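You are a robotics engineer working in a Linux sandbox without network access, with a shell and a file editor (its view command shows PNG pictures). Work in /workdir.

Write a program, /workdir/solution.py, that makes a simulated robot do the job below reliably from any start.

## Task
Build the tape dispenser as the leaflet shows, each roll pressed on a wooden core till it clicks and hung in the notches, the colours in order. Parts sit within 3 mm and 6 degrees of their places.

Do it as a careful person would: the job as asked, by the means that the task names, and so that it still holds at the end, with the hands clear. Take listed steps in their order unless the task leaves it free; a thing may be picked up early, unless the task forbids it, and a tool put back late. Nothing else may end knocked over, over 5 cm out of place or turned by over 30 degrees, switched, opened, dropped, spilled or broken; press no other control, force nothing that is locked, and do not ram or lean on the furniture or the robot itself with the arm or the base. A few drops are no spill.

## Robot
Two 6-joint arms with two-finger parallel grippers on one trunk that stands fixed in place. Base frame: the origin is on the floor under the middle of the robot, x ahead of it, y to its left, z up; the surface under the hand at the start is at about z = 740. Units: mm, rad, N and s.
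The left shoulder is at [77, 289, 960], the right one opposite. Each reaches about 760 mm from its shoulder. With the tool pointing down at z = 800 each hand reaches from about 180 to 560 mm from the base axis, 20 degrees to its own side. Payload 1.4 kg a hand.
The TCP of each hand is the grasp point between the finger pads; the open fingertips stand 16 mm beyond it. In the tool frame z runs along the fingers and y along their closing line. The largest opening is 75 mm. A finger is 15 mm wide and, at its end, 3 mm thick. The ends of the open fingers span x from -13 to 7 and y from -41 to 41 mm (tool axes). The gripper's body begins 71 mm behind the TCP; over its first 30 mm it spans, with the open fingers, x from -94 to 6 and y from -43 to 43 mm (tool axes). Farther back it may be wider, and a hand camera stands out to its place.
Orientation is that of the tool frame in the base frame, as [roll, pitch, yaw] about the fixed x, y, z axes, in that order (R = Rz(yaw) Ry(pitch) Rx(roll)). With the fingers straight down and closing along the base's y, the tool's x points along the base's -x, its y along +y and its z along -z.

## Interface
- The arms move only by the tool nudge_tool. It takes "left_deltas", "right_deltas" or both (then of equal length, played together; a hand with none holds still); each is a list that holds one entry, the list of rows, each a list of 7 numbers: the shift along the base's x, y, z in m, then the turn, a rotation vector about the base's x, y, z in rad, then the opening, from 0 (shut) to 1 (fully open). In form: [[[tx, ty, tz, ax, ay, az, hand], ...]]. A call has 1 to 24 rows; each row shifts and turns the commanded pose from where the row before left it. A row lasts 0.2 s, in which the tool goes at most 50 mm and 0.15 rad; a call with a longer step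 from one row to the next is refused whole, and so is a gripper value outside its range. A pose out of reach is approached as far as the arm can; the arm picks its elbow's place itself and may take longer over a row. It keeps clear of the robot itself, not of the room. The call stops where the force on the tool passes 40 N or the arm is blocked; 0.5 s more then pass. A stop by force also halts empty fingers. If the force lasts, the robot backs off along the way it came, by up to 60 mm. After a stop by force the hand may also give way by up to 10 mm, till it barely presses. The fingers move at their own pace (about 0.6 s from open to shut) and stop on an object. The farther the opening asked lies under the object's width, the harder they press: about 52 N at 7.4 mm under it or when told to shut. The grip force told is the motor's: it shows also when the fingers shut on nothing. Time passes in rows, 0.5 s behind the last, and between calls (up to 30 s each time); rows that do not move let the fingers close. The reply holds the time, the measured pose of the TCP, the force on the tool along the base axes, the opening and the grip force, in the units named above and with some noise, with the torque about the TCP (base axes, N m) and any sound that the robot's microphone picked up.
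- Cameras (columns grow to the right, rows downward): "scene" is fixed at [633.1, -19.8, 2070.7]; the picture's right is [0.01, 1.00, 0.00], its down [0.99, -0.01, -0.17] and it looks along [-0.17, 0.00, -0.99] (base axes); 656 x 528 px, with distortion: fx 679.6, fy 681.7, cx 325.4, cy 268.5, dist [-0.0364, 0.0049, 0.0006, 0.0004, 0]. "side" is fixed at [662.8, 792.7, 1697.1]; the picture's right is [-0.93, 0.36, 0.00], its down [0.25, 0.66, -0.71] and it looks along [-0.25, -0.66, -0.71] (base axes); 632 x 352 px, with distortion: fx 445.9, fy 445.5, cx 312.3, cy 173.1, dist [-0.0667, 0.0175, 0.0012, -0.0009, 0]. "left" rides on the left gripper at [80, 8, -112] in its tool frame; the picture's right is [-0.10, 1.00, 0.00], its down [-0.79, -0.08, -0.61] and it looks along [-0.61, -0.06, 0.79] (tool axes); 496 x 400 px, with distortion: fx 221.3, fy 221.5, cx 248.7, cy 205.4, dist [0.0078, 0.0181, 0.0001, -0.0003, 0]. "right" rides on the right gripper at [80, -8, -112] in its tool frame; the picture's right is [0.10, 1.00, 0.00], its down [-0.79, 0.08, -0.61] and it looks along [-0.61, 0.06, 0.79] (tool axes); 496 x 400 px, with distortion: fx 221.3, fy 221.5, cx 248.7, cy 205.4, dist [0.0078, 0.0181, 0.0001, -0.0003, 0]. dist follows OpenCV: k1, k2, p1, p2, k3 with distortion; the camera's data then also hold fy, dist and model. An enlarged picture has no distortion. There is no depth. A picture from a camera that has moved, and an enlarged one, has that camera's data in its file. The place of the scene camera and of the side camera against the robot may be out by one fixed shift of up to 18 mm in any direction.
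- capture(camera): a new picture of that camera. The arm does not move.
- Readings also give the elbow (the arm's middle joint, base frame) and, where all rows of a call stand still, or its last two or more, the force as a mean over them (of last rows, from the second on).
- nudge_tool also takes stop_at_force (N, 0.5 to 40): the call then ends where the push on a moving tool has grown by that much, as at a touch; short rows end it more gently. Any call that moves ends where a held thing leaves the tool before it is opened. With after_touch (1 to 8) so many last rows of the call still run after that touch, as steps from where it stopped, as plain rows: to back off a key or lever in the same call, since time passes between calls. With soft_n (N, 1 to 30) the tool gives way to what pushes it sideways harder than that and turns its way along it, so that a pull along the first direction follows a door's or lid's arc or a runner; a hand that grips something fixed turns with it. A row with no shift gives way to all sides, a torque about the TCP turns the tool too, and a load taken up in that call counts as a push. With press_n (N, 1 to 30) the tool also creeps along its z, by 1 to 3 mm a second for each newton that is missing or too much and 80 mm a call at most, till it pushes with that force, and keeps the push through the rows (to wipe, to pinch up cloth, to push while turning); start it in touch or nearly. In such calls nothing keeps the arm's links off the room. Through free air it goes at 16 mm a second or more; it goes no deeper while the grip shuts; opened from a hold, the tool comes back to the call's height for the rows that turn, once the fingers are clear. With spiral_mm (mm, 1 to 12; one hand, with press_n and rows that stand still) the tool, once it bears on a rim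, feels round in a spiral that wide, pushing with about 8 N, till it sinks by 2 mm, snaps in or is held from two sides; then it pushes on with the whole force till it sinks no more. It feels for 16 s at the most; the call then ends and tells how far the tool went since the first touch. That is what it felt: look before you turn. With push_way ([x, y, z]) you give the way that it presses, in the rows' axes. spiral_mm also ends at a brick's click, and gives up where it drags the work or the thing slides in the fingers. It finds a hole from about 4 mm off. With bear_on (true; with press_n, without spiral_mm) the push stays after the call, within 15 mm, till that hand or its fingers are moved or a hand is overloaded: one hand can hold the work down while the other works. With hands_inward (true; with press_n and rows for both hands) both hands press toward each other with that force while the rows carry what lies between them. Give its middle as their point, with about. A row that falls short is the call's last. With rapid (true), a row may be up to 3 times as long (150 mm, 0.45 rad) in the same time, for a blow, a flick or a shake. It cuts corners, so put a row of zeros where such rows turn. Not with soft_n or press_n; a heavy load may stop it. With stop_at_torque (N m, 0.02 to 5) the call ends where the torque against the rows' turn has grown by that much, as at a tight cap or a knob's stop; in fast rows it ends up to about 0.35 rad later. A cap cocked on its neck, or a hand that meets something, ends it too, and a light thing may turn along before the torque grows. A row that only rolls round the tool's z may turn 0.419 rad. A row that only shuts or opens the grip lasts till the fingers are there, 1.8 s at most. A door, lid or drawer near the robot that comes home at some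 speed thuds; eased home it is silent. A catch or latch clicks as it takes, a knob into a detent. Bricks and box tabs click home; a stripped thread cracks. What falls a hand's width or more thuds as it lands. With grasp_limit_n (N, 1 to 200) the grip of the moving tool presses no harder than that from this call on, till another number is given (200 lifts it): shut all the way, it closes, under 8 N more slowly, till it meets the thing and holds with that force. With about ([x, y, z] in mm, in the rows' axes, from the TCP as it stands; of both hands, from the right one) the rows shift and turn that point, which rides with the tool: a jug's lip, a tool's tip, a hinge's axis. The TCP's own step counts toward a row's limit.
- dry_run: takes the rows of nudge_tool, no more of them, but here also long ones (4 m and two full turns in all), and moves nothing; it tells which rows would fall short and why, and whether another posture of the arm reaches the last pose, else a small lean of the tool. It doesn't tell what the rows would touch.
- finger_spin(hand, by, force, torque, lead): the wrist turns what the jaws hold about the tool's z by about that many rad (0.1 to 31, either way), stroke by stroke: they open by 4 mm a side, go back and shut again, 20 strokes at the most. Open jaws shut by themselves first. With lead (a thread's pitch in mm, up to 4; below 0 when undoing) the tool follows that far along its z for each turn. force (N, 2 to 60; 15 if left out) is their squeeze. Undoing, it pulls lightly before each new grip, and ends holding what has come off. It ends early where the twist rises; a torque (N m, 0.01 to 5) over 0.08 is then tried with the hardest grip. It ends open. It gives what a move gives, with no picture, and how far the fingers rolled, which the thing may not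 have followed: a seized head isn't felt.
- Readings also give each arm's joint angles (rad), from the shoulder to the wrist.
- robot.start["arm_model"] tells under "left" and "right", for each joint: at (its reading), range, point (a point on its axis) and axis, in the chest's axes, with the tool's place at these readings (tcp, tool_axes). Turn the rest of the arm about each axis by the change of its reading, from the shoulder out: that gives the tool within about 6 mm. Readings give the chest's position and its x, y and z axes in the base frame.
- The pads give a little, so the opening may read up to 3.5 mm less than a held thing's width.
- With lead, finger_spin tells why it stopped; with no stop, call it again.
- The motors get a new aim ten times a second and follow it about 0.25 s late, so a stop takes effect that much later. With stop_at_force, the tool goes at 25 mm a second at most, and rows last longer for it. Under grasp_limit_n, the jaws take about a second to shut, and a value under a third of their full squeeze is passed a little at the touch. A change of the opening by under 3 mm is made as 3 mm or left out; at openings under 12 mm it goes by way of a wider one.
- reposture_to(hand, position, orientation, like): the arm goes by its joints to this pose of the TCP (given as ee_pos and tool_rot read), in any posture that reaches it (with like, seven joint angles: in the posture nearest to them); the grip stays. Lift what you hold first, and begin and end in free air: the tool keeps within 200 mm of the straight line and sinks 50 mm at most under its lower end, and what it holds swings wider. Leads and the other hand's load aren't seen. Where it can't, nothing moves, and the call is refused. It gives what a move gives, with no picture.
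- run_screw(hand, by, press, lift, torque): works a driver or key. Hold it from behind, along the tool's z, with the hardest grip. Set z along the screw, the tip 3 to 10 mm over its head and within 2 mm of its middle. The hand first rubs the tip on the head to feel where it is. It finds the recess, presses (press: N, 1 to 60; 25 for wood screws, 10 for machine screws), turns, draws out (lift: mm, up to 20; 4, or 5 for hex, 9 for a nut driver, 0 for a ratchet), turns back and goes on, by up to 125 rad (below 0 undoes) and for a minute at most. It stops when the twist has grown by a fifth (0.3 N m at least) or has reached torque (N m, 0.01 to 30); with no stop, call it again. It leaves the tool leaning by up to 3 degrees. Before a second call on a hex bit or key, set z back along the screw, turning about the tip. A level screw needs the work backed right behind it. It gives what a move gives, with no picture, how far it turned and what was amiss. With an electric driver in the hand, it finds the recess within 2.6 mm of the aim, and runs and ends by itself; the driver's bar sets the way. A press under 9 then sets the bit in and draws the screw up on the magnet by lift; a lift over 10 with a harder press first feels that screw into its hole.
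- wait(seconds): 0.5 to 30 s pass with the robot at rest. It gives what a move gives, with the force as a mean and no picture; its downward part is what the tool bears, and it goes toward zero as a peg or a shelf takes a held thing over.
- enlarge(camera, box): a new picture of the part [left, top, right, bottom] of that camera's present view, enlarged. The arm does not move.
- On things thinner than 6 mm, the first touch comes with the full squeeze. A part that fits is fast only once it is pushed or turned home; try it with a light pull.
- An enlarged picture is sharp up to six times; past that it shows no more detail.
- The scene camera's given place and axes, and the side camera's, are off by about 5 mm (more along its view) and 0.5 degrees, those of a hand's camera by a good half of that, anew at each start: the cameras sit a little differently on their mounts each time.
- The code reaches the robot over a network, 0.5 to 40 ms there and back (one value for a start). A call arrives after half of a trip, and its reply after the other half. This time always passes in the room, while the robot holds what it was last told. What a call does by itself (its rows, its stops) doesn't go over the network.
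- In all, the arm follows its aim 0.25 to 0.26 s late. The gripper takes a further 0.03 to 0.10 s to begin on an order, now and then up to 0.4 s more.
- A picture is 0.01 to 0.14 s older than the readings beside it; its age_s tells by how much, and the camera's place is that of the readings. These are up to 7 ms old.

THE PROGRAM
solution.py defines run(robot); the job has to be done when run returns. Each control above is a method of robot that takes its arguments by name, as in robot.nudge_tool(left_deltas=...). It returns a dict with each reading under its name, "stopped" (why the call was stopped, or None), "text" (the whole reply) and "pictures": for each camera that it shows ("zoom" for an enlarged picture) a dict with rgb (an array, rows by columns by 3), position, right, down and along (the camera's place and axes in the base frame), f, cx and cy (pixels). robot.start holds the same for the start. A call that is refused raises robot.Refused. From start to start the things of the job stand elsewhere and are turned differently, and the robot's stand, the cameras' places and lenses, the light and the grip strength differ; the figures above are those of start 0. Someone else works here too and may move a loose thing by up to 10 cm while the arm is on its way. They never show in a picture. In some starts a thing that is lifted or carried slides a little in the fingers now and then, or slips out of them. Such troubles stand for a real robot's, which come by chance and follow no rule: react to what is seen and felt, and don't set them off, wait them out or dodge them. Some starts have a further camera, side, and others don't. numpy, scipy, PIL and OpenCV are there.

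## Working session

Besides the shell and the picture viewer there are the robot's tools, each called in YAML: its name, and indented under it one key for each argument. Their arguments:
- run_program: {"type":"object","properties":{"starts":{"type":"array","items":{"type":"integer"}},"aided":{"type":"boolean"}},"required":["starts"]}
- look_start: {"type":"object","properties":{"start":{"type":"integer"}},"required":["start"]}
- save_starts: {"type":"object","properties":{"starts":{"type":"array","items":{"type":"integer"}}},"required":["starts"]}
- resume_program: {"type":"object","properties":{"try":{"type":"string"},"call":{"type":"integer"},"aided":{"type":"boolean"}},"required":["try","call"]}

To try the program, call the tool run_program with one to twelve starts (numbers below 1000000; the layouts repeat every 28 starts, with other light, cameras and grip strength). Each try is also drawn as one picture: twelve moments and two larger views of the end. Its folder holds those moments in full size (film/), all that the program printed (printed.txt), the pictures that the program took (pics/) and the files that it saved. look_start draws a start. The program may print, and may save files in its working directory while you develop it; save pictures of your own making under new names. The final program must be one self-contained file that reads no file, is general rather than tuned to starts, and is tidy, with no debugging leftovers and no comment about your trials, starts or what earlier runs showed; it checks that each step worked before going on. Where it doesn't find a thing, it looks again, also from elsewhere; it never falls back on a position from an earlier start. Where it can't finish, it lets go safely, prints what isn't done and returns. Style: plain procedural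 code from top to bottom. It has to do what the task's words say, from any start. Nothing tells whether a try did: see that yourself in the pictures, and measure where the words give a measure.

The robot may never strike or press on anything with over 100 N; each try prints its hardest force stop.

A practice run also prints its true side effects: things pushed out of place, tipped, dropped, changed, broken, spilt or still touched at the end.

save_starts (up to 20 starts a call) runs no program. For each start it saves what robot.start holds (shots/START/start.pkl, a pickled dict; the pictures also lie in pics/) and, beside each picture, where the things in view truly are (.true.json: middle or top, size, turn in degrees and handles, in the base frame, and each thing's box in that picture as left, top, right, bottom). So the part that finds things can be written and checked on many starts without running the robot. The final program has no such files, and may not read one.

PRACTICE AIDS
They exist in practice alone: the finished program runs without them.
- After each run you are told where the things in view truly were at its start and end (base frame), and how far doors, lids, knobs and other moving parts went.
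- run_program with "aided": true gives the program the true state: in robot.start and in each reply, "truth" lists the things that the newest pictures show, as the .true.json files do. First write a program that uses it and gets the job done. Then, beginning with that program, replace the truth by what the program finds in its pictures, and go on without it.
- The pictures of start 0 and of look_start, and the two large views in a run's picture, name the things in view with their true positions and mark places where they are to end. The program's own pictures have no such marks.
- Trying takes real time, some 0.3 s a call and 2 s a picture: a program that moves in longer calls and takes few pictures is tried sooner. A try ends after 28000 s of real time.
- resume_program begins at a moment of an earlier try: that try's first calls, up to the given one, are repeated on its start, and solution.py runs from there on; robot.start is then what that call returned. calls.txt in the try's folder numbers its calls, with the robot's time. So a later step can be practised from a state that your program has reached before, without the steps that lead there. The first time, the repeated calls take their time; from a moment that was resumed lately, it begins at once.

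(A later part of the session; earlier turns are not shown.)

```bash
cd /workdir && cat src/e_find.py
```

```text
# ---------------------------------------------------------------- where everything is

TURNS = np.radians(np.arange(0, 360, 5))


def level(where):
    return flat(*where[:2, 3], yaw_of(where))


def move_thing(thing, where):
    """Gives a thing a new pose; what stands in it goes along."""
    for other in job.things:
        if other.on is thing:
            other.pose = where @ inverse(thing.pose) @ other.pose
    thing.pose = where


def add_thing(name, shape, where=None, on=None):
    """Enters a thing; without a pose, as one that has yet to be found."""
    job.things.append(new_thing(name, shape, np.eye(4) if where is None else where, on))
    job.things[-1].lost = where is None
    return job.things[-1]


def add_room():
    """Enters the next bench, the wall, and the leaflet that leans back from the far edge of the mat."""
    slope = np.array([(x, y, z) for x in (0, 1500) for y, z in ((-15, 0), (130, 263), (190, 0))], float)
    beside = [block((35, 500), (-315, 0), (0, 32)), block((120, 500), (-315, 0), (0, 70)), slope + (112, 0, 0)]
    add_thing('next bench', make_shape(beside), shift(*MAT_HIGH))
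    add_thing('wall', make_shape([block((-1000, 1000), (185, 300), (0, 800))]), shift(*MAT_HIGH))
    job.leaflet = add_thing('leaflet', LEAFLET, shift(MAT_HIGH[0] / 2, MAT_HIGH[1]))


def find_leaflet(pictures):
    """Places the leaflet by its right margin, the last strip of paper along the mat's far edge, and by its outline."""
    xs = np.arange(MAT_HIGH[0] / 2, MAT_HIGH[0] - 20, 5)
    spots = np.array([(x, MAT_HIGH[1] - 4 + 0.555 * z, z) for x in xs for z in range(10, 80, 10)])
    paper, looks = 0.0, 0.05
    for picture in pictures:
        pixels = project(picture, spots)
        shown = in_view(picture, spots, others(job.leaflet)) & (sample(picture.rgb, pixels).max(1) > 50)
        paper, looks = paper + shown * colour_match(picture, pixels, 'paper'), looks + shown
    white = gaussian_filter1d((paper / looks).reshape(len(xs), -1).mean(1), 1) > 0.4
    if white.any():
        job.leaflet.pose = shift(xs[white][-1] + 3 - LEAFLET.corners[:, 0].max(), MAT_HIGH[1] - 4)
        job.leaflet.pose = fit(job.leaflet, pictures, (5, 5, 0.3, 0.01, 0.001, 0.02)).pose


def behind_arms(tiles):
    """Notes in pictures of the scene camera where the arms stand."""
    for tile in tiles:
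        tile.hand = [solid for arm in job.arms for solid in arm_solids(arm)]
    return tiles


def look_from_above():
    """Enlarged pictures by the scene camera, with both arms out of its way."""
    for arm in job.arms:
        park(arm)
    return behind_arms(scene_tiles())


def holder_of(thing):
    return next((arm for arm in job.arms if arm.held is thing), None)


def is_free(shape, where, seat=None, roughly=False):
    """Whether a shape can stand there without cutting into anything but its seat; roughly tries only its heart."""
    heart = apply(where, shape.middle + 0.4 * (shape.skin - shape.middle))
    inner = np.r_[heart, heart * (1, 1, 0) + (0, 0, 6), apply(where, shape.skin[:0] if roughly else shape.skin)]
    things = others(job.jig if shape is CORE else seat, *(arm.held for arm in job.arms))
    return room_for(inner, np.zeros(len(inner)), things) > -3


def play_of(thing):
    """How far a resting thing may be from where it was last seen, along and about its own level axes."""
    if not thing.shape.grips:
        return ON_TABLE * 0.7
    if thing.on is not None and thing.name in ('cheek', 'rail'):
        return np.array([1.2, 1.0, 0.2, 0.003, 0.01, 0.012])
    if abs(thing.pose[2, :3]).max() < 0.99:
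        return np.array([2.5, 2.5, 0.8, 0.05, 0.05, 0.001])
    return ON_TABLE * (2.5, 2.5, 2, 2, 2, 2.5 if len(thing.shape.turns) == 1 else 0.01)


def level_frame(thing):
    return flat(*apply(thing.pose, thing.shape.middle)[:2], yaw_of(thing.pose), thing.pose[2, 3])


def resting_poses(shape, spot):
    """The ways in which a shape may lie at a level pose, each with how far a fit may move it from there."""
    if shape is not CORE:
        return [(spot, ON_TABLE * (6, 6, 1, 1, 1, 5 if shape is BASE else 1))]
    for hole in apply(job.jig.pose, [(*hole, JIG_TOP - CORE_PIN) for hole in HOLES]):
        if np.linalg.norm(hole[:2] - spot[:2, 3]) < 14:
            return [(shift(*hole), ON_TABLE * 1.5)]
    leaning = [(spot @ pose(rz(way) @ rx(0.48), (0, 0, 16)) @ shift(z=-CORE_MIDDLE), (4, 4, 1, 0.15, 0.15, 0.001))
               for way in np.arange(8) * np.pi / 4]
    return [(spot, ON_TABLE * 4)] + leaning


def fit_resting(thing, guesses, pictures, seat=None):
    """The best fit of a thing near the guesses (pose, doubt), judged by those pictures that show it best."""
    shape, fits = thing.shape, []
    for guess, doubt in guesses:
        riders = [new_thing('', rider.shape, guess @ inverse(thing.pose) @ rider.pose)
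                  for rider in job.things if rider.on is thing]
        found = fit(new_thing('', shape, guess), pictures, doubt, shift(*apply(guess, shape.middle)), others() + riders)
        each = [evidence(shape, found.pose, [picture], blockers=others() + riders) for picture in pictures]
        strength, expected = np.cumsum(sorted(each, key=lambda pair: -pair[0] / (pair[1] + 5)), axis=0).T
        found.score, found.seat = (strength / (expected + 25)).max() - 0.06 * (abs(guess[2, :3]).max() < 0.99), seat
        fits.append(found)
        if not 0.3 < max(found.score for found in fits) < 0.8:
            break
    return max(fits, key=lambda found: found.score)


def find_loose(things, pictures):
    """Looks for lost things of one shape in the pictures and enters those found. Returns the doubtful sightings."""
    first, shape, fits = things[0], things[0].shape, []
    for spot, match in candidates(shape, pictures, TURNS if shape is BASE else [0.0]) if shape.spots else ():
        if len(fits) < 2 * len(things) + 4 and is_free(shape, spot, roughly=True):
            fits.append(fit_resting(first, resting_poses(shape, spot), pictures))
            fits[-1].merit = fits[-1].score + 0.3 * match
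    likely = [new_thing(first.name, shape, goal.seat.pose @ goal.pose, goal.seat)
              for goal in shape.stores + shape.seats if not goal.seat.lost]
    for thing in likely + [thing for thing in things if thing.pose[:3, 3].any() and not thing.fallen]:
        if is_free(shape, thing.pose, thing.on):
            fits.append(fit_resting(first, [(thing.pose, play_of(thing))], pictures, thing.on))
            fits[-1].merit = fits[-1].score + 0.12
    fits.sort(key=lambda found: -found.merit)
    for thing in things:
        for found in fits:
            if thing.lost and found.score > 0.55 and found.merit > 0.7 and is_free(shape, found.pose, found.seat):
                move_thing(thing, found.pose)
                thing.lost, thing.fallen, thing.on = False, False, found.seat
    doubtful = [found for found in fits if found.score > 0.4 and is_free(shape, found.pose, found.seat)]
    return [apply(found.pose, shape.corners) for found in doubtful] if any(thing.lost for thing in things) else []


def tumbled_poses(thing, count):
    """Random poses in which a thing may have come to rest, on whatever lies there, near where it was last seen."""
    shape, middle, rng = thing.shape, apply(thing.pose, thing.shape.middle)[:2], job.rng
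    ground = plane_points(middle - 160, middle + 160, 2)
    heights = np.zeros(ground.shape[:2])
    for other, z in itertools.product(others(), np.arange(2, 62, 2)):
        if np.linalg.norm(other.pose[:2, 3] - middle) < 160 + other.shape.radius:
            inside = distance(other, ground.reshape(-1, 3) + (0, 0, z - 1)) < 0
            heights = np.maximum(heights, z * inside.reshape(heights.shape))
    points = np.r_[shape.corners, shape.skin] - shape.middle
    points = points[np.unique(np.round(points / 6), axis=0, return_index=True)[1]]
    violence = np.minimum(rng.uniform(0, 1.7, (count, 1)) ** 3, 1)
    spots = np.c_[middle + rng.normal(size=(count, 2)) * (3 + 22 * violence ** 0.5), np.zeros(count)]
    axes, spots[:, 2] = np.tile(thing.pose[:3, :3], (count, 1, 1)), np.inf
    for size in [rng.uniform(0, 1.5, (count, 1)), *np.outer(np.geomspace(0.3, 0.02, 50), (1, 1, 0))]:
        tried = Rotation.from_rotvec(rng.normal(size=(count, 3)) * size * violence).as_matrix() @ axes
        placed = points @ tried.transpose(0, 2, 1)
        cells = np.clip(np.rint((placed[..., :2] + (spots[:, :2] - ground[0, 0, :2])[:, None]) / 2), 0, 159).astype(int)
        height = (heights[cells[..., 1], cells[..., 0]] - placed[..., 2]).max(1)
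        lower = height < spots[:, 2]
        axes[lower], spots[lower, 2] = tried[lower], height[lower]
    return [pose(*pair) @ shift(*-shape.middle) for pair in zip(axes, spots)]


def find_fallen(thing, pictures):
    """Looks in close pictures for a lost thing that may lie in any way, and enters it if it is found."""
    def promise(guess):
        found, expected = evidence(thing.shape, guess, pictures, 2.5, others())
        return found / (expected + 100)

    def merit(found):
        return found.score - 0.1 * (found.pose[2, 2] < 0.9)

    shape = thing.shape
    fits = [SimpleNamespace(pose=guess) for guess in sorted(tumbled_poses(thing, 6000), key=promise, reverse=True)]
    for count, doubt in ((80, (5, 5, 1.5, 0.08, 0.08, 0.15)), (15, (3, 3, 2, 0.1, 0.1, 0.08)),
                         (5, (1, 1, 1, 0.05, 0.05, 0.03))):
        fits = [fit(new_thing('', shape, found.pose), pictures, doubt, shift(*apply(found.pose, shape.middle)),
                    others()) for found in fits[:count]]
        fits = [found for found in fits
                if room_for(apply(found.pose, shape.skin), np.zeros(len(shape.skin)), others()) > -4]
        fits.sort(key=lambda found: -merit(found) * found.seen / (found.seen + 100))
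    if fits and merit(fits[0]) > 0.58:
        end_for_end = shape is RAIL and fits[0].pose[:3, 0] @ thing.pose[:3, 0] < 0
        move_thing(thing, fits[0].pose @ flat(0, 0, np.pi * end_for_end))
        thing.lost, thing.fallen, thing.on = False, False, None


def shown_well(picture, spots):
    sharpness = picture.f / np.linalg.norm(spots - picture.pose[:3, 3], axis=1)
    lit = sample(picture.rgb, project(picture, spots)).max(1) > 30
    return in_view(picture, spots, others()) & (sharpness > 0.6) & lit


def looking_poses(arm, spots, level_too):
    """Random poses of the tool from which its camera looks down toward the spots, or also across at them."""
    rng = job.rng
    for spot in spots[rng.integers(len(spots), size=2000 if level_too else 150)]:
        way = np.arctan2(*(spot - arm.shoulder[:3, 3])[1::-1])
        if level_too:
            axes = pointing(way + rng.uniform(-1.8, 1.8), rng.uniform(-0.3, 0.8)) @ rz(rng.uniform(-0.8, 0.8))
            yield pose(axes, spot) @ shift(*(arm.eye[:3, 2] + rng.uniform(-0.5, 0.5, 3)) * -rng.uniform(70, 280))
        else:
            yield pose(pointing(way + rng.uniform(-1, 1), rng.uniform(-0.5, 0.5)),
                       spot + rz(way) @ rng.uniform((-170, -60, 90), (40, 60, 170)))


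def viewpoint(spots, facing=None):
    """The free arm, and the angles of its links, with which a hand's camera takes in most of the spots.

    With facing, a view counts the more, the nearer it is and the better it runs along that line.
    """
    best = (0, None, None)
    for arm in [arm for arm in job.arms if not arm.held]:
        things = others() + arm_solids(partner(arm)) * bool(partner(arm).held)
        for tool in looking_poses(arm, spots, facing is not None):
            links = links_for(arm, tool, 0.08)
            if links is not None:
                arm.lens.pose, arm.lens.hand = tool @ arm.eye, hand_solids(tool, FULL_OPENING)
                ways = spots - arm.lens.pose[:3, 3]
                ranges = np.linalg.norm(ways, axis=1)
                worth = ranges < 340 if facing is None else np.abs(ways @ facing) / ranges ** 2
                if worth.sum() > best[0]:
                    worth = worth[in_view(arm.lens, spots, things)].sum()
                    if worth > best[0] and clearance(arm, links, FULL_OPENING, things) > 35:
                        best = worth, arm, links
    return best[1:]


def find_lost(pictures):
    """Looks for all lost things in the pictures. Returns the doubtful sightings."""
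    lost = [thing for thing in job.things if thing.lost]
    return [points for shape in {id(thing.shape): thing.shape for thing in lost}.values()
            for points in find_loose([thing for thing in lost if thing.shape is shape], pictures)]


def look_closely(spots, facing=None):
    """Brings a free hand's camera to a good view of the spots. Returns that arm, or None."""
    arm, links = viewpoint(spots, facing)
    if arm and not partner(arm).held:
        park(partner(arm))
    if not arm or route(arm, links) is None:
        return None
    set_opening(arm, FULL_OPENING)
    travel(arm, links)
    return arm


def search_near(thing):
    """Looks from several sides for a lost thing near where it was last seen. Returns the pictures."""
    middle, pictures = apply(thing.pose, thing.shape.middle)[:2], []
    spots = plane_points(middle - 25 - thing.shape.radius, middle + 30 + thing.shape.radius, 20, 20).reshape(-1, 3)
    for _ in range(3):
        if thing.lost and (arm := look_closely(spots)):
            pictures.append(sight(arm, spots))
            find_lost(pictures)
    if thing.lost and pictures:
        find_fallen(thing, pictures)
    return pictures


def search(pictures):
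    """Finds the lost things in the pictures.

    Failing that, the hands look where they were, at doubtful sightings, and where the pictures show little.
    """
    pictures, examined = list(pictures), [np.full(3, np.inf)]
    find_lost(pictures)
    for thing in job.things:
        if thing.lost and thing.pose[:3, 3].any():
            pictures += search_near(thing)
    spots = plane_points(AREA_LOW + 30, AREA_HIGH - 20, 20, 5).reshape(-1, 3)
    spots = spots[np.min([distance(thing, spots) for thing in others()], axis=0) > 12]
    looks = sum(shown_well(picture, spots) * 1.0 for picture in pictures)
    for _ in range(10):
        doubtful = [points for points in find_lost(pictures)
                    if np.linalg.norm(examined - points.mean(0), axis=1).min() > 20]
        if not any(thing.lost for thing in job.things):
            return
        for points in doubtful[:1] + [None] * 2:
            dark = (looks <= np.percentile(looks, 12)) & (points is None)
            if arm := look_closely(spots[dark] if points is None else points):
                pictures.append(sight(arm, points))
                looks = looks + shown_well(pictures[-1], spots)
            looks = looks + 0.3 * dark
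        examined += [points.mean(0) for points in doubtful[:1]]
    raise Trouble('not found: ' + ', '.join(thing.name for thing in job.things if thing.lost))


def look_again():
    """Checks from above that the loose things are where they were last seen, and searches for those that are not."""
    tiles = look_from_above()
    for thing in others(*(arm.held for arm in job.arms)):
        if thing.shape.grips and not (thing.on and thing.on.lost):
            found = fit(thing, tiles, play_of(thing))
            needed = 0.45 if thing.shape.spots and thing.on is not job.base else 0.25
            thing.lost = found.score < needed and found.seen > 0.6 * evidence(thing.shape, thing.pose, tiles)[1] + 30
    search(tiles)


def align_rack(rack, pictures):
    """The cheeks in the rack look much the same when it is shifted along their row; the ends of its tray decide."""
    def merit(found):
        blockers = others(rack) + [new_thing('', FULL_RACK, found.pose)]
        strength, expected = evidence(RACK, found.pose, pictures, blockers=blockers)
        return found.score + strength / (expected + 10)

    guesses = [new_thing('', FULL_RACK, rack.pose @ shift(along)) for along in range(-36, 37, 9)]
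    rack.pose = max((fit(guess, pictures, ON_TABLE * 2, blockers=others(rack)) for guess in guesses), key=merit).pose


def find_everything(start):
    """Sets up the frame of the mat, calibrates the arms, and finds the fixtures and the parts."""
    job.trunk, job.mat = add_thing('trunk', TRUNK, shift(z=-TABLE_HEIGHT)), new_thing('mat', None, np.eye(4))
    job.arms = [new_arm(name, start) for name in ('left', 'right')]
    for arm in job.arms:
        reset_aim(arm)
        park(arm)
    job.scene = photograph('scene')
    find_mat(job.scene)
    tiles = scene_tiles()
    refine_scene(tiles)
    bench = bench_frame(job.scene)
    for arm in job.arms:
        arm.shoulder = arm.first_shoulder = inverse(bench) @ shift(z=TABLE_HEIGHT) @ arm.shoulder
    job.trunk.pose = inverse(bench)
    add_room()
    find_leaflet(behind_arms(tiles))
    job.jig, job.base = add_thing('jig', JIG), add_thing('base', BASE)
    rack, holder = add_thing('rack', FULL_RACK), add_thing('holder', FULL_HOLDER)
    find_lost(tiles)
    pictures = tiles + survey(job.arms[0]) + survey(job.arms[1])
    left, right = (arm.shoulder[:3, 3] for arm in job.arms)
    heading = np.arctan2(*(left - right)[1::-1]) - np.pi / 2
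    job.trunk.pose = flat(*(left + right)[:2] / 2, heading, -TABLE_HEIGHT) @ shift(-60)
    find_leaflet(pictures)
    job.jig.lost = job.base.lost = rack.lost = holder.lost = True
    search(pictures)
    align_rack(rack, pictures)
    job.rolls = [add_thing(f'{colour} roll', ROLLS[colour]) for colour in TAPES]
    job.cores = [add_thing('core', CORE) for _ in TAPES]
    search(pictures)
    rack.shape, holder.shape = RACK, HOLDER
    job.cheeks = [add_thing('cheek', CHEEK, level(rack.pose) @ shift(x, 0, FLOOR), rack) for x in RACK_SLOTS]
    job.rail = add_thing('rail', RAIL, level(holder.pose) @ shift(z=FLOOR), holder)
    add_places(rack, holder)
```

```bash
cd /workdir && cat src/g_hands.py
```

```text
# ---------------------------------------------------------------- taking, handing over and setting down

# How far, and by what angles, a pose may be off: the camera's without the grid, a held part's in the tool's axes.
UNGUIDED = np.array([1.5, 1.5, 1.5, 0.006, 0.006, 0.006])
IN_FINGERS = np.array([1.3, 0.15, 1.6, 0.002, 0.016, 0.002])
SLID = np.array([6.0, 0.15, 6.0, 0.002, 0.15, 0.002])


def look_at(arm, *things):
    return sight(arm, np.concatenate([apply(thing.pose, thing.shape.corners) for thing in things]))


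def track(arm, thing, picture):
    """Fits a resting thing, unless it is hidden, to a hand's picture; without the grid it serves as the landmark."""
    frame, shake = level_frame(thing), UNGUIDED * (not picture.support)
    for scale, needed in ((1, 0.45), (5, 0.58)):
        play = play_of(thing) * (scale, scale, 1, 1, 1, scale)
        found = fit(thing, [picture], np.hypot(play, shake), frame)
        if found.score > (needed if 50 < found.seen < 450 else 0.6):
            own_share = found.x * play ** 2 / (play ** 2 + shake ** 2)
            where = frame @ twist(np.eye(4), own_share) @ inverse(frame) @ thing.pose
            picture.pose = where @ inverse(found.pose) @ picture.pose
            take_bearing(arm, picture)
            return move_thing(thing, where)
        if scale == 1 and found.seen <= 50:
            return
    thing.lost = True
    raise Trouble(f'the {thing.name} is not where it was')


def pinched(arm):
    """The held thing's pose in the tool's frame, squared up between the fingers."""
    off = arm.in_hand @ arm.grip.tool
    return pose(ry(np.arctan2(off[0, 2], off[2, 2])), off[:3, 3] * (1, 0, 1)) @ inverse(arm.grip.tool)


def check_hold(arm, picture, fresh=False):
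    """Measures how the held thing sits in the hand, if it is fresh or has clearly slid. Returns whether it may have."""
    arm.held.pose = picture.tool @ pinched(arm)
    kept, slid = (fit(arm.held, [picture], doubt, picture.tool) for doubt in (IN_FINGERS, SLID))
    if slid.score > kept.score + 0.17:
        arm.held.pose = slid.pose
    elif fresh:
        arm.held.pose = kept.pose
    arm.in_hand = inverse(picture.tool) @ arm.held.pose
    return slid.score > kept.score + 0.08


def inspect(arm, seat):
    """Has the other hand look across the fingers, which shows best how far a thing held over its seat has slid."""
    thing, tool = arm.held, tool_now(arm)
    set_opening(arm, 0)
    looker = look_closely(apply(thing.pose, thing.shape.skin), tool[:3, 1])
    if not looker:
        return
    picture = look_at(looker, thing, seat)
    track(looker, seat, picture)
    found = max((fit(thing, [picture], np.hypot(doubt, UNGUIDED / 2), tool) for doubt in (IN_FINGERS, SLID)),
                key=lambda found: found.score)
    over_seat = inverse(seat.pose) @ found.pose
    picture = look_at(arm, thing, seat)
    track(arm, seat, picture)
    if found.score > 0.5:
        arm.in_hand = inverse(picture.tool) @ seat.pose @ over_seat
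        arm.in_hand = pinched(arm)
    park(looker)


def close_on(arm, thing, grip):
    before = tool_now(arm)
    set_opening(arm, 0)
    arm.held, arm.grip, arm.in_hand, thing.on = thing, grip, inverse(before) @ thing.pose, None
    arm.in_hand = pinched(arm)
    check_grip(arm)


def draw_back(arm, way):
    """Moves the tool along a straight line, as far of it as the arm reaches."""
    for share in (1, 0.7, 0.4):
        goal = shift(*share * np.asarray(way)) @ tool_now(arm)
        if links_for(arm, goal, -0.02) is not None:
            return glide(arm, goal, 8)


def reach_for(arm, thing, grip):
    """Brings the open fingers round a resting thing."""
    def above(height):
        tool = thing.pose @ grip.tool
        return shift(*height * upward(tool)) @ tool

    park(partner(arm))
    set_opening(arm, grip.opening)
    travel(arm, links_for(arm, above(HOVER)))
    planned = thing.pose
    track(arm, thing, look_at(arm, thing))
    if np.linalg.norm(gap(thing.pose, planned)[:3]) > 6:
        raise Trouble(f'the {thing.name} has moved')
    glide(arm, above(32))
    track(arm, thing, look_at(arm, thing))
    settle(arm, above(26), (0, 0, FINGERTIP), (2.5, 1.2, 9))
    glide(arm, above(0), 6)
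    settle(arm, above(0), (0, 0, FINGERTIP), (1.4, 1.0, 1.4))
    if np.linalg.norm(gap(tool_now(arm), above(0))[:3]) > 4.5:
        draw_back(arm, HOVER * upward(tool_now(arm)))
        raise Trouble(f'the fingers do not get round the {thing.name}')


def pick(thing, arm, grip, spin):
    """Takes up a resting thing."""
    thing.pose = thing.pose @ spin
    reach_for(arm, thing, grip)
    try:
        close_on(arm, thing, grip)
    except Trouble:
        set_opening(arm, grip.opening)
        draw_back(arm, HOVER * upward(tool_now(arm)))
        raise
    draw_back(arm, HOVER * rising(tool_now(arm)))
    check_hold(arm, look_at(arm, thing), True)


def drag(roll, arm, hook, spin):
    """Draws a roll nearer that lies too far off to be taken, and looks how far it has come along."""
    roll.pose = roll.pose @ spin
    reach_for(arm, roll, hook)
    glide(arm, shift(*roll.pose[:3, :3] @ (-DRAG, 0, -1.5)) @ tool_now(arm), 4)
    glide(arm, shift(*roll.pose[:3, :3] @ (3, 0, 2)) @ tool_now(arm))
    places = [roll.pose @ shift(-way, aside) for way in np.arange(0, DRAG + 5, 5) for aside in (-5, 0, 5)]
    draw_back(arm, HOVER * upward(tool_now(arm)))
    picture = sight(arm, np.concatenate([apply(place, roll.shape.corners) for place in places]))
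    roll.pose = max(places, key=lambda place: evidence(roll.shape, place, [picture], 2.5, others(roll))[0])
    track(arm, roll, picture)


def hand_over(giver, goals):
    """Passes the held thing to the other hand, in a grip that suits the goals."""
    thing, taker = giver.held, partner(giver)
    for grip, spin in second_grips(giver, goals)[:12]:
        cost, giver_links, taker_links = plan_meeting(giver, giver.in_hand @ spin @ grip.tool, grip.opening)
        if np.isfinite(cost):
            break
    else:
        raise Trouble(f'the {thing.name} cannot be handed over')
    giver.in_hand = giver.in_hand @ spin
    giver.grip = SimpleNamespace(**{**vars(giver.grip), 'tool': inverse(spin) @ giver.grip.tool})
    park(taker)
    travel(giver, giver_links)
    check_hold(giver, sight(giver))
    set_opening(taker, grip.opening)
    travel(taker, taker_links)
    try:
        for back in (28, 14, 0):
            thing.pose = tool_now(giver) @ giver.in_hand
            picture, frame = look_at(taker, thing), thing.pose @ shift(*thing.shape.middle)
            near, far = (fit(thing, [picture], scale * np.repeat((1.5, 0.015), 3), frame) for scale in (1, 4))
            found = far if far.score > near.score + 0.12 else near
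            if found.score < 0.4:
                raise Trouble(f'the {taker.name} hand does not see the {thing.name}')
            thing.pose = found.pose
            if found is far:
                giver.in_hand = inverse(tool_now(giver)) @ found.pose
            glide(taker, thing.pose @ grip.tool @ shift(z=-back), 6)
        settle(taker, thing.pose @ grip.tool, (0, 0, FINGERTIP), (1.2, 0.8, 1.2))
        close_on(taker, thing, grip)
    except Trouble:
        thing.lost = thing.fallen = False
        set_opening(taker, grip.opening)
        draw_back(taker, -HOVER * tool_now(taker)[:3, 2])
        raise
    giver.held = None
    set_opening(giver, giver.grip.opening)
    draw_back(giver, -HOVER * tool_now(giver)[:3, 2])
    park(giver)
    check_hold(taker, look_at(taker, thing), True)


def fetch(thing, goals):
    """Gets the thing into a hand that can bring it to one of the goals. Returns that arm and that goal."""
    for arm in job.arms:
        if arm.held is not thing:
            put_away(arm)
    for _ in range(8):
        arm = holder_of(thing)
        if arm:
            actual = SimpleNamespace(tool=inverse(pinched(arm)), release=arm.grip.release)
            goal = plan_placing(arm, thing, actual, goals, strict=False)[1]
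            if goal:
                return arm, goal
            hand_over(arm, goals)
        elif (plan := plan_pick(thing, goals))[1] or (plan := plan_pick(thing, []))[1]:
            pick(thing, *plan[1:])
        elif any(thing.shape is shape for shape in ROLLS.values()) and (plan := plan_drag(thing))[1]:
            drag(thing, *plan[1:])
        else:
            raise Trouble(f'no hand can take the {thing.name}')
    raise Trouble(f'no grip on the {thing.name} will do')


def tool_for(arm, goal, height):
    return shift(z=height) @ goal.seat.pose @ goal.pose @ inverse(arm.in_hand)


def offset(arm, goal):
    """How far the held thing's middle is from the goal, and how it is turned, in the seat's axes."""
    middle = shift(*arm.held.shape.middle)
    return gap(inverse(goal.seat.pose) @ tool_now(arm) @ arm.in_hand @ middle, goal.pose @ middle)


def bring_over(arm, goal):
    """Carries the held thing to well above a goal."""
    links = links_for(arm, tool_for(arm, goal, max(HOVER, goal.entry + 20)), -0.02)
    park(partner(arm))
    travel(arm, links if links is not None else links_for(arm, tool_for(arm, goal, goal.entry + 20), -0.1))


def line_up(arm, goal, tolerance, wary):
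    """Brings the held thing just over its seat, within the tolerance along x and y and about z."""
    def miss():
        return np.abs(offset(arm, goal)[[0, 1, 5]] / tolerance).max()

    bring_over(arm, goal)
    for look in range(8):
        picture = look_at(arm, arm.held, goal.seat)
        suspect = check_hold(arm, picture)
        track(arm, goal.seat, picture)
        if look > 1 and miss() < 1 + 0.1 * (look - 2):
            return
        for _ in range(4 if look else 0):
            if offset(arm, goal)[2] < goal.entry + 5:
                glide(arm, tool_for(arm, goal, goal.entry + 9))
            glide(arm, tool_for(arm, goal, goal.entry + 2.5))
            if offset(arm, goal)[2] > goal.entry + 9:
                return
            if miss() < 0.9:
                break
        if not look:
            if wary or suspect:
                inspect(arm, goal.seat)
            glide(arm, tool_for(arm, goal, goal.entry + 12))


def bear_down(arm, goal, force):
    """Leads the held thing down to its goal and presses on it. Returns how high above the goal it then is."""
    path = straight_path(arm, tool_for(arm, goal, 0), 2.5)
    tool, joints, axes = arm_chain(arm, path[-1])
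    torque = jacobian(joints, axes, apply(tool @ arm.in_hand, arm.held.shape.middle))[2] * -force / 1000
    follow(arm, path + path[-1:] * 6, False, np.outer(np.r_[np.zeros(len(path)), 0.25, 0.5, 0.75, 1, 1, 1], torque))
    return offset(arm, goal)[2]


def seat_in(arm, goal, tolerance, force=3.0):
    """Sets the held thing into its seat; where it catches, it is lifted and tried again a little to the side.

    It aims short: an arm that bears on an edge slips outward, and a hand that leans far over judges its load too near.
    """
    short = (apply(inverse(goal.seat.pose), arm.shoulder[:3, 3]) - goal.pose[:3, 3])[:2]
    short *= (0.5, 0.8) / np.linalg.norm(short)
    lean, home = (goal.pose @ inverse(arm.in_hand))[:2, 2], np.clip(goal.entry / 3, 2, 5)
    aim = (short - 4 * lean * np.linalg.norm(lean) ** 3) * (force > 0)
    for attempt, aside in enumerate(((0, 0), (0, 0), (0, -1.4), (1.2, 0), (-1.2, 0), (0, 1.4), (0, -2.8))):
        trial = new_goal(goal.seat, shift(*(aim + aside)) @ goal.pose, goal.entry)
        line_up(arm, trial, tolerance, attempt % 3 == 1)
        height = offset(arm, goal)[2]
        if height < goal.entry + 9:
            height = bear_down(arm, trial, force)
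            if height > min(home, 3):
                trial.pose = shift(*(1.5 * short * (force > 0))) @ trial.pose
                height = bear_down(arm, trial, max(force, 2))
            if height < home:
                return
        draw_back(arm, (0, 0, max(goal.entry + 15 - height, 10)))
        if height > goal.entry + 9 and attempt:
            break
    raise Trouble(f'the {arm.held.name} does not go into the {goal.seat.name}')


def let_go(arm, seat, where):
    """Releases the held thing, which comes to rest at that pose in the seat's frame, and lifts the hand."""
    thing, arm.held = arm.held, None
    thing.pose, thing.on = seat.pose @ where, seat
    set_opening(arm, arm.grip.release)
    draw_back(arm, HOVER * upward(tool_now(arm)))


def confirm(arm, thing, goals):
    """Looks whether a part that was let go sits at one of the goals; if it seems not to, once more from elsewhere."""
    for again in (False, True):
        if again:
            arm = look_closely(apply(thing.on.pose, thing.on.shape.skin)) or arm
        picture = look_at(arm, thing, thing.on)
        track(arm, thing.on, picture)
        track(arm, thing, picture)
        if place_of(thing, goals):
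            return
    raise Trouble(f'the {thing.name} does not sit in the {thing.on.name}')


def put_in(thing, goals):
    """Sets a thing into the best of these slots or holes."""
    arm, goal = fetch(thing, goals)
    seat_in(arm, goal, (0.6, 0.8, 0.011) if len(thing.shape.turns) == 1 else (0.6, 0.6, 1))
    let_go(arm, goal.seat, goal.pose)
    confirm(arm, thing, goals)


def put_down(thing, goals):
    """Puts a thing on the mat, at the best of these goals."""
    arm, goal = fetch(thing, goals)
    bring_over(arm, goal)
    check_hold(arm, look_at(arm, thing))
    glide(arm, tool_for(arm, goal, 6))
    bear_down(arm, goal, 2)
    let_go(arm, job.mat, shift(*offset(arm, goal)[:2]) @ goal.pose)
    track(arm, thing, look_at(arm, thing))


def put_away(arm):
    """Frees a hand: what it holds goes back to a store, or else onto the mat."""
    thing = arm.held
    if thing and thing.shape.stores:
        put_in(thing, [goal for goal in thing.shape.stores
                       if is_free(thing.shape, goal.seat.pose @ goal.pose, goal.seat)])
    elif thing:
        put_down(thing, mat_goals(thing, [0.0])[::4])


def lay_down(arm):
    """Frees a hand by lowering what it holds onto the mat just as it is."""
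    if arm.held:
        put_down(arm.held, mat_goals(arm.held, [0.0, 0.7, -0.7], arm.held.pose[:3, :3])[::5])
```

```bash
cd /workdir && cat src/h_job.py src/c_sight.py; ls runs/046_start1035/pics | tail -n 130 | grep png | tr '\n' ' '; cat tmp/mont.py
```

```text
# ---------------------------------------------------------------- the job

EASY = 9.0


def frame_parts():
    """The cheeks and the rail that have yet to be set in, in the order of building, each with its goal."""
    cheeks = [cheek for cheek in job.cheeks if not place_of(cheek, CHEEK.seats)]
    slots = [goal for goal in CHEEK.seats if not any(place_of(cheek, [goal]) for cheek in job.cheeks)]
    return list(zip(cheeks, slots))[::-1] + [(job.rail, goal) for goal in RAIL.seats if not place_of(job.rail, [goal])]


def hanging_goals(x):
    return [new_goal(job.base, hung(x, height, side, 0.65), 76 - height, 0.1 * (height - 46))
            for height in (46, 48, 50, 52) for side in (1, -1)]


def effort(where):
    """How awkward the building would be with the base at that pose; infinite if the hands cannot do it."""
    kept, parts, total = [(thing, thing.pose) for thing in job.things], frame_parts(), 0.0
    job.base.pose, spool = where, new_thing('roll', SPOOLS['red'], np.eye(4))
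    for part, goal in parts:
        total += plan_pick(part, [goal])[0] if np.isfinite(total) else 0
        part.pose = where @ goal.pose
    for x in GAPS[[0, -1]]:
        total += min(plan_placing(arm, spool, grip, hanging_goals(x))[0]
                     for arm in job.arms for grip in spool.shape.grips[-2:])
    for thing, old in kept:
        thing.pose = old
    return total


def place_base():
    """Turns and shifts the base to a free place before the robot if the hands cannot build it where it lies."""
    base = job.base
    for _ in range(4):
        present = np.inf if holder_of(base) else effort(base.pose)
        goals = mat_goals(base, np.radians(np.arange(-45, 46, 15)))[:12] if present > EASY else []
        for goal in goals:
            goal.cost += effort(goal.pose)
        if all(goal.cost >= present for goal in goals):
            return
        if not holder_of(base) and not plan_pick(base, goals)[1]:
            goals = mat_goals(base, yaw_of(base.pose) * np.array([0.3, 0.5, 0.7]))[:60]
        put_down(base, goals)


def fit_part(part, goal):
    """Sets a cheek into its slot, or the rail into the cheeks."""
    if not holder_of(part) and not any(thing.on is job.base for thing in job.things):
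        place_base()
    put_in(part, [goal])


def onto(core_pose):
    """The goal of a roll that is to go onto a core at that pose in the jig."""
    return [new_goal(job.jig, shift(*core_pose[:2, 3], JIG_TOP - CORE_PIN + ROLL_SEAT), 16.5)]


def stand_core(roll):
    """Sees to it that a core stands in the jig, in a hole to which the roll can be brought. Returns that core."""
    standing = [core for core in job.cores if place_of(core, CORE.stores)]
    if standing:
        return min(standing, key=lambda core: plan_pick(roll, onto(place_of(core, CORE.stores).pose))[0])
    holes = [hole for hole in CORE.stores
             if all(distance(thing, apply(job.jig.pose @ hole.pose, ring(22, 15))).min() > 4
                    for thing in others(job.jig))]
    goals = [new_goal(job.jig, hole.pose, hole.entry, min(plan_pick(roll, onto(hole.pose))[0], 5)) for hole in holes]
    core = min(job.cores, key=lambda core: 0 if holder_of(core)
               else min(plan_pick(core, goals)[0], 20 + plan_pick(core, [])[0]))
    put_in(core, goals)
    return core


def press_roll(roll, colour):
    """Presses a roll onto a core in the jig till it clicks, and lifts the two out."""
    core = stand_core(roll)
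    arm, goal = fetch(roll, onto(inverse(job.jig.pose) @ core.pose))
    bring_over(arm, goal)
    track(arm, core, look_at(arm, core, job.jig))
    seat_in(arm, goal, (0.8, 0.8, 1), 5)
    forces = [15, 25, 32, 40, 47, 55]
    while 'snap' not in arm.heard and 'click' not in arm.heard:
        if not forces:
            draw_back(arm, (0, 0, HOVER))
            raise Trouble(f'the {roll.name} does not click onto its core')
        bear_down(arm, goal, forces.pop(0))
    job.things, job.cores = ([thing for thing in things if thing is not core] for things in (job.things, job.cores))
    roll.shape, arm.in_hand = SPOOLS[colour], arm.in_hand @ shift(z=-ROLL_SEAT)
    arm.grip = SimpleNamespace(**{**vars(arm.grip), 'tool': shift(z=ROLL_SEAT) @ arm.grip.tool})
    set_opening(arm, 0)
    draw_back(arm, (0, 0, HOVER))
    check_hold(arm, look_at(arm, roll), True)


def hang_roll(roll, x):
    """Lowers a roll between two cheeks till its pins are in the notches, and lets it sink home."""
    arm, goal = fetch(roll, hanging_goals(x))
    seat_in(arm, goal, (0.6, 1.2, 0.02), 0)
    let_go(arm, job.base, hung(x, NOTCH_SEAT, np.sign(goal.pose[0, 2])))
    confirm(arm, roll, roll.shape.seats)


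def open_steps():
    """The steps of the leaflet that are not done, in order, each as (its name, its function, the arguments)."""
    steps = [(f'setting in a {part.name}', fit_part, (part, goal)) for part, goal in frame_parts()]
    for roll, colour, x in zip(job.rolls, TAPES, GAPS):
        if roll.shape is not SPOOLS[colour]:
            steps.append((f'pressing the {roll.name} onto a core', press_roll, (roll, colour)))
        if not place_of(roll, roll.shape.seats):
            steps.append((f'hanging the {roll.name}', hang_roll, (roll, x)))
    return steps


def build():
    """Does the open steps one by one. It takes stock at the end and after a mishap; after two it takes a fresh grip."""
    mishaps = 0
    for _ in range(40):
        try:
            for arm in job.arms * (mishaps in (2, 4)):
                put_away(arm)
            if mishaps or not open_steps():
                look_again()
            if not open_steps():
                return
            _, step, arguments = open_steps()[0]
            step(*arguments)
            mishaps = 0
        except Trouble as trouble:
            print('mishap:', trouble)
            mishaps += 1
            if mishaps == 6:
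                return


def leave():
    """Frees both hands and takes them clear of the work."""
    for way_out, arm in itertools.product((put_away, lay_down, park), job.arms):
        try:
            way_out(arm)
        except Trouble as trouble:
            print('mishap:', trouble)


def run(robot):
    job.robot = robot
    add_grips()
    try:
        find_everything(robot.start)
    except Trouble as trouble:
        print('nothing is built:', trouble)
        return
    build()
    leave()
    print('not done: ' + ', '.join(step[0] for step in open_steps()) if open_steps() else 'the dispenser is built')
# ---------------------------------------------------------------- finding parts in pictures

# Each colour as log(red / green) and log(blue / green), with how far each may stray.
COLOURS = {'mat': (-0.45, -0.08, 0.2, 0.12), 'wood': (0.13, -0.22, 0.08, 0.13), 'timber': (0.25, -0.4, 0.2, 0.3),
           'core': (0.3, -0.43, 0.09, 0.13), 'red': (0.85, -0.03, 0.25, 0.15), 'yellow': (0.12, -0.75, 0.1, 0.22),
           'green': (-0.42, -0.31, 0.15, 0.08), 'blue': (-0.37, 0.46, 0.22, 0.2), 'paper': (0, 0, 0.08, 0.1)}
ON_TABLE = np.array([1, 1, 0.05, 0.0005, 0.0005, 0.01])
EDGE_DOUBT = 0.3  # by how many mm blur may make a whole outline look smaller or larger


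def others(*left_out):
    """The things whose places are known, but for these."""
    return [thing for thing in job.things
            if not (thing.lost or thing.on and thing.on.lost or any(thing is out for out in left_out))]


def in_view(picture, points, blockers):
    """Which of the points the picture shows."""
    eye = picture.pose[:3, 3]
    shown = in_frame(picture, project(picture, points), 4) & ((points - eye) @ picture.pose[:3, 2] > 20)
    for thing in blockers + picture.hand:
        ways, centre = points[shown] - eye, apply(thing.pose, thing.shape.middle) - eye
        near = np.linalg.norm(np.cross(ways, centre), axis=1) < thing.shape.radius * np.linalg.norm(ways, axis=1)
        index = np.nonzero(shown)[0][near]
        if len(index):
            shown[index] = ~hides(thing, points[index], eye)
    return shown


def edge_samples(picture, shape, where, blockers):
    """The visible samples of a shape's edges: places, pixels, inward normals in the picture, tones, weights."""
    rows = shape.edges if abs(where[2, 0]) < 0.6 else shape.edges_lying
    view = apply(inverse(where), picture.pose[:3, 3]) - rows[:, :3]
    view /= np.linalg.norm(view, axis=1, keepdims=True)
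    first, second = rows[:, 9:12], rows[:, 12:15]
    facing = (first * view).sum(1) * (second * view).sum(1) < 0.02 * np.minimum((first * second).sum(1), 0)
    rows, view = rows[facing], view[facing]
    shown = in_view(picture, apply(where, rows[:, :3]), blockers + [new_thing('', shape, where)])
    rows, view = rows[shown], view[shown]
    points = apply(where, rows[:, :3])
    pixels = project(picture, points)
    along, inward = (project(picture, points + 0.01 * rows[:, k:k + 3] @ where[:3, :3].T) - pixels for k in (3, 6))
    normals = along[:, ::-1] * (-1, 1) / (np.linalg.norm(along, axis=1, keepdims=True) + 1e-9)
    normals *= np.sign((normals * inward).sum(1, keepdims=True))
    return SimpleNamespace(points=points, pixels=pixels, normals=normals, tones=rows[:, 15:],
                           weights=np.linalg.norm(np.cross(rows[:, 3:6], view), axis=1),
                           scale=picture.f / ((points - picture.pose[:3, 3]) @ picture.pose[:3, 2]))


def edge_responses(picture, samples, reach):
    """How strongly the picture changes in the expected way, at each pixel's step along the samples' normals."""
    steps = np.arange(-reach - 1, reach + 2)
    places = samples.pixels[:, None] + steps[:, None] * samples.normals[:, None]
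    beside = 1.3 * samples.normals[:, None, ::-1] * (-1, 1)
    profile = sum(sample(picture.rgb, places + k * beside) for k in (-1, 0, 1)) / 3
    change = (profile[:, 2:] - profile[:, :-2]) / 2 / (gaussian_filter1d(profile, 4, axis=1)[:, 1:-1] + 12)
    response = np.where(samples.tones.any(1)[:, None], (change * samples.tones[:, None]).sum(2),
                        0.5 * np.linalg.norm(change, axis=2))
    return gaussian_filter1d(response, 0.6, axis=1)


def saturate(response):
    return np.maximum(response, 0) / (np.abs(response) + 0.03)


def evidence(shape, where, pictures, slack=0.6, blockers=()):
    """The strength of the edges found within slack (mm) of the shape's, and the most that it could be."""
    found = expected = 0.0
    for picture in pictures:
        samples = edge_samples(picture, shape, where, list(blockers))
        if len(samples.points):
            near = np.abs(np.arange(-12, 13)) <= np.maximum(slack * samples.scale, 1)[:, None]
            weights = samples.weights * np.minimum(samples.scale, 1.5) ** 2
            found += weights @ (saturate(edge_responses(picture, samples, 12)) * near).max(1)
            expected += weights.sum()
    return found, expected


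def fit(thing, pictures, doubt, frame=None, blockers=None):
    """Moves a thing till its edges lie on the pictures'. doubt is how far it may shift and turn in that frame."""
    first, blockers = thing.pose, others(thing) if blockers is None else blockers
    frame = first if frame is None else frame
    x, rng, doubt = np.zeros(6), np.random.default_rng(0), np.asarray(doubt, float)

    def moved(x):
        return frame @ twist(np.eye(4), x) @ inverse(frame) @ first

    def measure(scatter):
        for picture in pictures:
            samples = edge_samples(picture, thing.shape, moved(x), blockers)
            if len(samples.points) > 3:
                J = np.stack([((project(picture, apply(moved(x + 1e-3 * step) @ inverse(moved(x)), samples.points))
                                - samples.pixels) * samples.normals).sum(1) * 1e3 for step in np.eye(6)], axis=1)
                spread = np.median(np.linalg.norm(J * scatter, axis=1))
                yield samples, J, spread, edge_responses(picture, samples, int(min(3 * spread + 4, 70)))

    width = np.linalg.norm(doubt * np.r_[1, 1, 1, np.full(3, thing.shape.radius / 2)])
    for share in (1, 0.4, 0.16, 0.06):
        if share * width > 0.7:
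            tries = np.r_[np.zeros((1, 6)), rng.normal(size=(1200, 6)) * doubt * share]
            score, total = np.zeros(len(tries)), 1.0
            for samples, J, spread, response in measure(doubt * share):
                table = maximum_filter1d(saturate(response), 1 + 2 * int(0.15 * spread + 0.7), axis=1)
                table = gaussian_filter1d(table, 0.1 * spread + 0.5, axis=1)
                steps = np.clip(np.rint(tries @ J.T) + table.shape[1] // 2, 0, table.shape[1] - 1).astype(int)
                weights = samples.weights * np.minimum(samples.scale, 1.5) ** 2
                score, total = score + table[np.arange(len(J)), steps] @ weights, total + weights.sum()
            x = x + tries[np.argmax(score / total - 0.006 * (((x + tries) / doubt) ** 2).sum(1))]
    shrink, prior = 0.0, np.r_[doubt, EDGE_DOUBT] ** -2.0
    for window in (2.5, 1.5, 1.0):
        H, pull = np.diag(prior), -prior * np.r_[x, shrink]
        for samples, J, _, response in measure(np.zeros(6)):
            steps = np.arange(-3, 4) - shrink * samples.scale[:, None]
            rows, J = np.arange(len(J)), np.c_[J, samples.scale]
            peaks = (response[:, 1:-1] >= response[:, :-2]) & (response[:, 1:-1] >= response[:, 2:])
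            merit = saturate(response[:, 1:-1]) ** 2 * peaks / (1 + (steps / window) ** 2)
            before, top, after = (response[rows, merit.argmax(1) + k] for k in range(3))
            error = steps[rows, merit.argmax(1)] + (after - before) / np.maximum(2 * (2 * top - before - after), 1e-6)
            weight = 0.25 * samples.weights * (merit.max(1) > 0) * saturate(top) ** 2
            weight /= (1 + (error / window) ** 2) ** 2 * (0.4 ** 2 + (0.25 * samples.scale) ** 2)
            H, pull = H + J.T * weight @ J, pull + J.T @ (weight * error)
        step = np.linalg.solve(H, pull)
        x, shrink = x + step[:6], shrink + step[6]
    found, expected = evidence(thing.shape, moved(x), pictures, blockers=blockers)
    return SimpleNamespace(pose=moved(x), score=found / (expected + 10), seen=expected, x=x,
                           doubt=np.sqrt(np.diag(np.linalg.inv(H)))[:6])


def colour_match(picture, pixels, colour):
    """How well the picture has that colour at these pixels, from 0 to 1."""
    if picture.chroma is None:
        light = np.log(cv2.GaussianBlur(picture.rgb, (0, 0), 1) + 4)
        picture.chroma = light[..., ::2] - light[..., 1:2]
        on_mat = picture.chroma[mat_mask(picture) > 0]
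        if len(on_mat) > 5000:
            picture.chroma -= np.clip(np.median(on_mat, axis=0) - COLOURS['mat'][:2], -0.1, 0.1)
    return np.exp(-0.5 * (((sample(picture.chroma, pixels) - COLOURS[colour][:2]) / COLOURS[colour][2:]) ** 2).sum(-1))


def candidates(shape, pictures, yaws):
    """Yields the level poses at which the pictures show the shape's colours, the best first, each with its match."""
    height, step = next(iter(shape.spots.values()))[0, 2], 3.0
    points = plane_points(AREA_LOW, AREA_HIGH, step, height)
    maps, total = dict.fromkeys(shape.spots, 0.0), 0.15
    tall = [thing for thing in others()
            if thing.shape.radius > 45 and apply(thing.pose, thing.shape.corners)[:, 2].max() > 25]
    for picture in pictures:
        pixels = project(picture, points)
        shown = in_view(picture, points.reshape(-1, 3), tall).reshape(points.shape[:2])
        sharpness = picture.f * picture.pose[2, 3] / ((points - picture.pose[:3, 3]) ** 2).sum(2)
        weight = shown * np.minimum(sharpness, 1) ** 2 * (sample(picture.rgb, pixels).max(2) > 30)
        total = total + weight
        for colour in maps:
            maps[colour] = maps[colour] + weight * colour_match(picture, pixels, colour)
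    half, scores = int(shape.radius / step) + 8, []
    for yaw in yaws:
        scores.append(1)
        for colour, spots in shape.spots.items():
            kernel = np.zeros((2 * half + 1, 2 * half + 1), np.float32)
            np.add.at(kernel, tuple(np.rint((spots @ rz(yaw).T)[:, 1::-1].T / step).astype(int) + half), 1 / len(spots))
            shares = cv2.filter2D((maps[colour] / total).astype(np.float32), -1, kernel, borderType=cv2.BORDER_CONSTANT)
            scores[-1] *= np.abs(shares) ** (1 / len(maps))
    match, turned = np.max(scores, axis=0), np.argmax(scores, axis=0)
    best = match - 0.6 * cv2.blur(match, (25, 25))
    while best.max() > 0.1:
        at = np.unravel_index(np.argmax(best), best.shape)
        yield flat(*points[at][:2], yaws[turned[at]]), match[at]
        best[np.linalg.norm(points - points[at], axis=2) < 24] = 0


147_zoom.png 149_zoom.png 158_zoom.png 161_zoom.png 169_zoom.png 173_zoom.png 176_zoom.png 178_zoom.png 184_zoom.png 186_zoom.png 188_zoom.png 197_zoom.png 200_zoom.png 204_zoom.png 208_zoom.png 210_zoom.png 214_zoom.png 216_zoom.png 218_zoom.png 220_zoom.png 225_zoom.png 228_zoom.png 230_zoom.png 238_zoom.png 240_zoom.png 242_zoom.png 244_zoom.png 248_zoom.png 258_zoom.png 263_zoom.png 264_zoom.png 265_zoom.png 266_zoom.png 267_zoom.png 268_zoom.png 273_zoom.png 282_zoom.png 288_zoom.png 289_zoom.png 290_zoom.png 291_zoom.png 292_zoom.png 293_zoom.png 300_zoom.png 305_zoom.png 306_zoom.png 307_zoom.png 308_zoom.png 309_zoom.png 310_zoom.png 317_zoom.png 323_zoom.png 324_zoom.png 325_zoom.png 326_zoom.png 327_zoom.png 328_zoom.png 334_zoom.png 340_zoom.png 341_zoom.png 342_zoom.png 343_zoom.png 344_zoom.png 345_zoom.png 352_zoom.png import sys,cv2,numpy as np
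def mont(ims,out,cols=4,w=480,labels=None):
    t=[]
    for i,im in enumerate(ims):
        s=w/im.shape[1]; im=cv2.resize(im,None,fx=s,fy=s,interpolation=cv2.INTER_AREA if s<1 else cv2.INTER_CUBIC)
        if labels: cv2.putText(im,str(labels[i]),(4,16),0,.5,(0,0,0),3); cv2.putText(im,str(labels[i]),(4,16),0,.5,(0,255,255),1)
        t.append(im)
    H=max(i.shape[0] for i in t); o=np.zeros((H*((len(t)+cols-1)//cols),w*min(cols,len(t)),3),'u1')
    for i,im in enumerate(t): o[i//cols*H:i//cols*H+im.shape[0],i%cols*w:i%cols*w+im.shape[1]]=im[:,:w]
    cv2.imwrite(out,o)
if __name__=='__main__':
    cols,w=int(sys.argv[1]),int(sys.argv[2]); fs=sys.argv[3:]
    mont([cv2.imread(f) for f in fs],'/workdir/tmp/a.png',cols,w,[f.split('/')[-1][:-4] for f in fs])
```

```bash
cd /workdir/runs/046_start1035/pics && python /workdir/tmp/mont.py 4 400 010_scene.png 011_zoom.png 012_zoom.png 013_zoom.png 014_zoom.png 015_zoom.png 016_zoom.png 052_right.png 055_right.png 059_right.png 063_right.png 066_right.png 070_right.png 072_right.png 075_right.png 248_zoom.png 258_zoom.png 273_zoom.png 282_zoom.png 300_zoom.png
```

```text
(no output)
```

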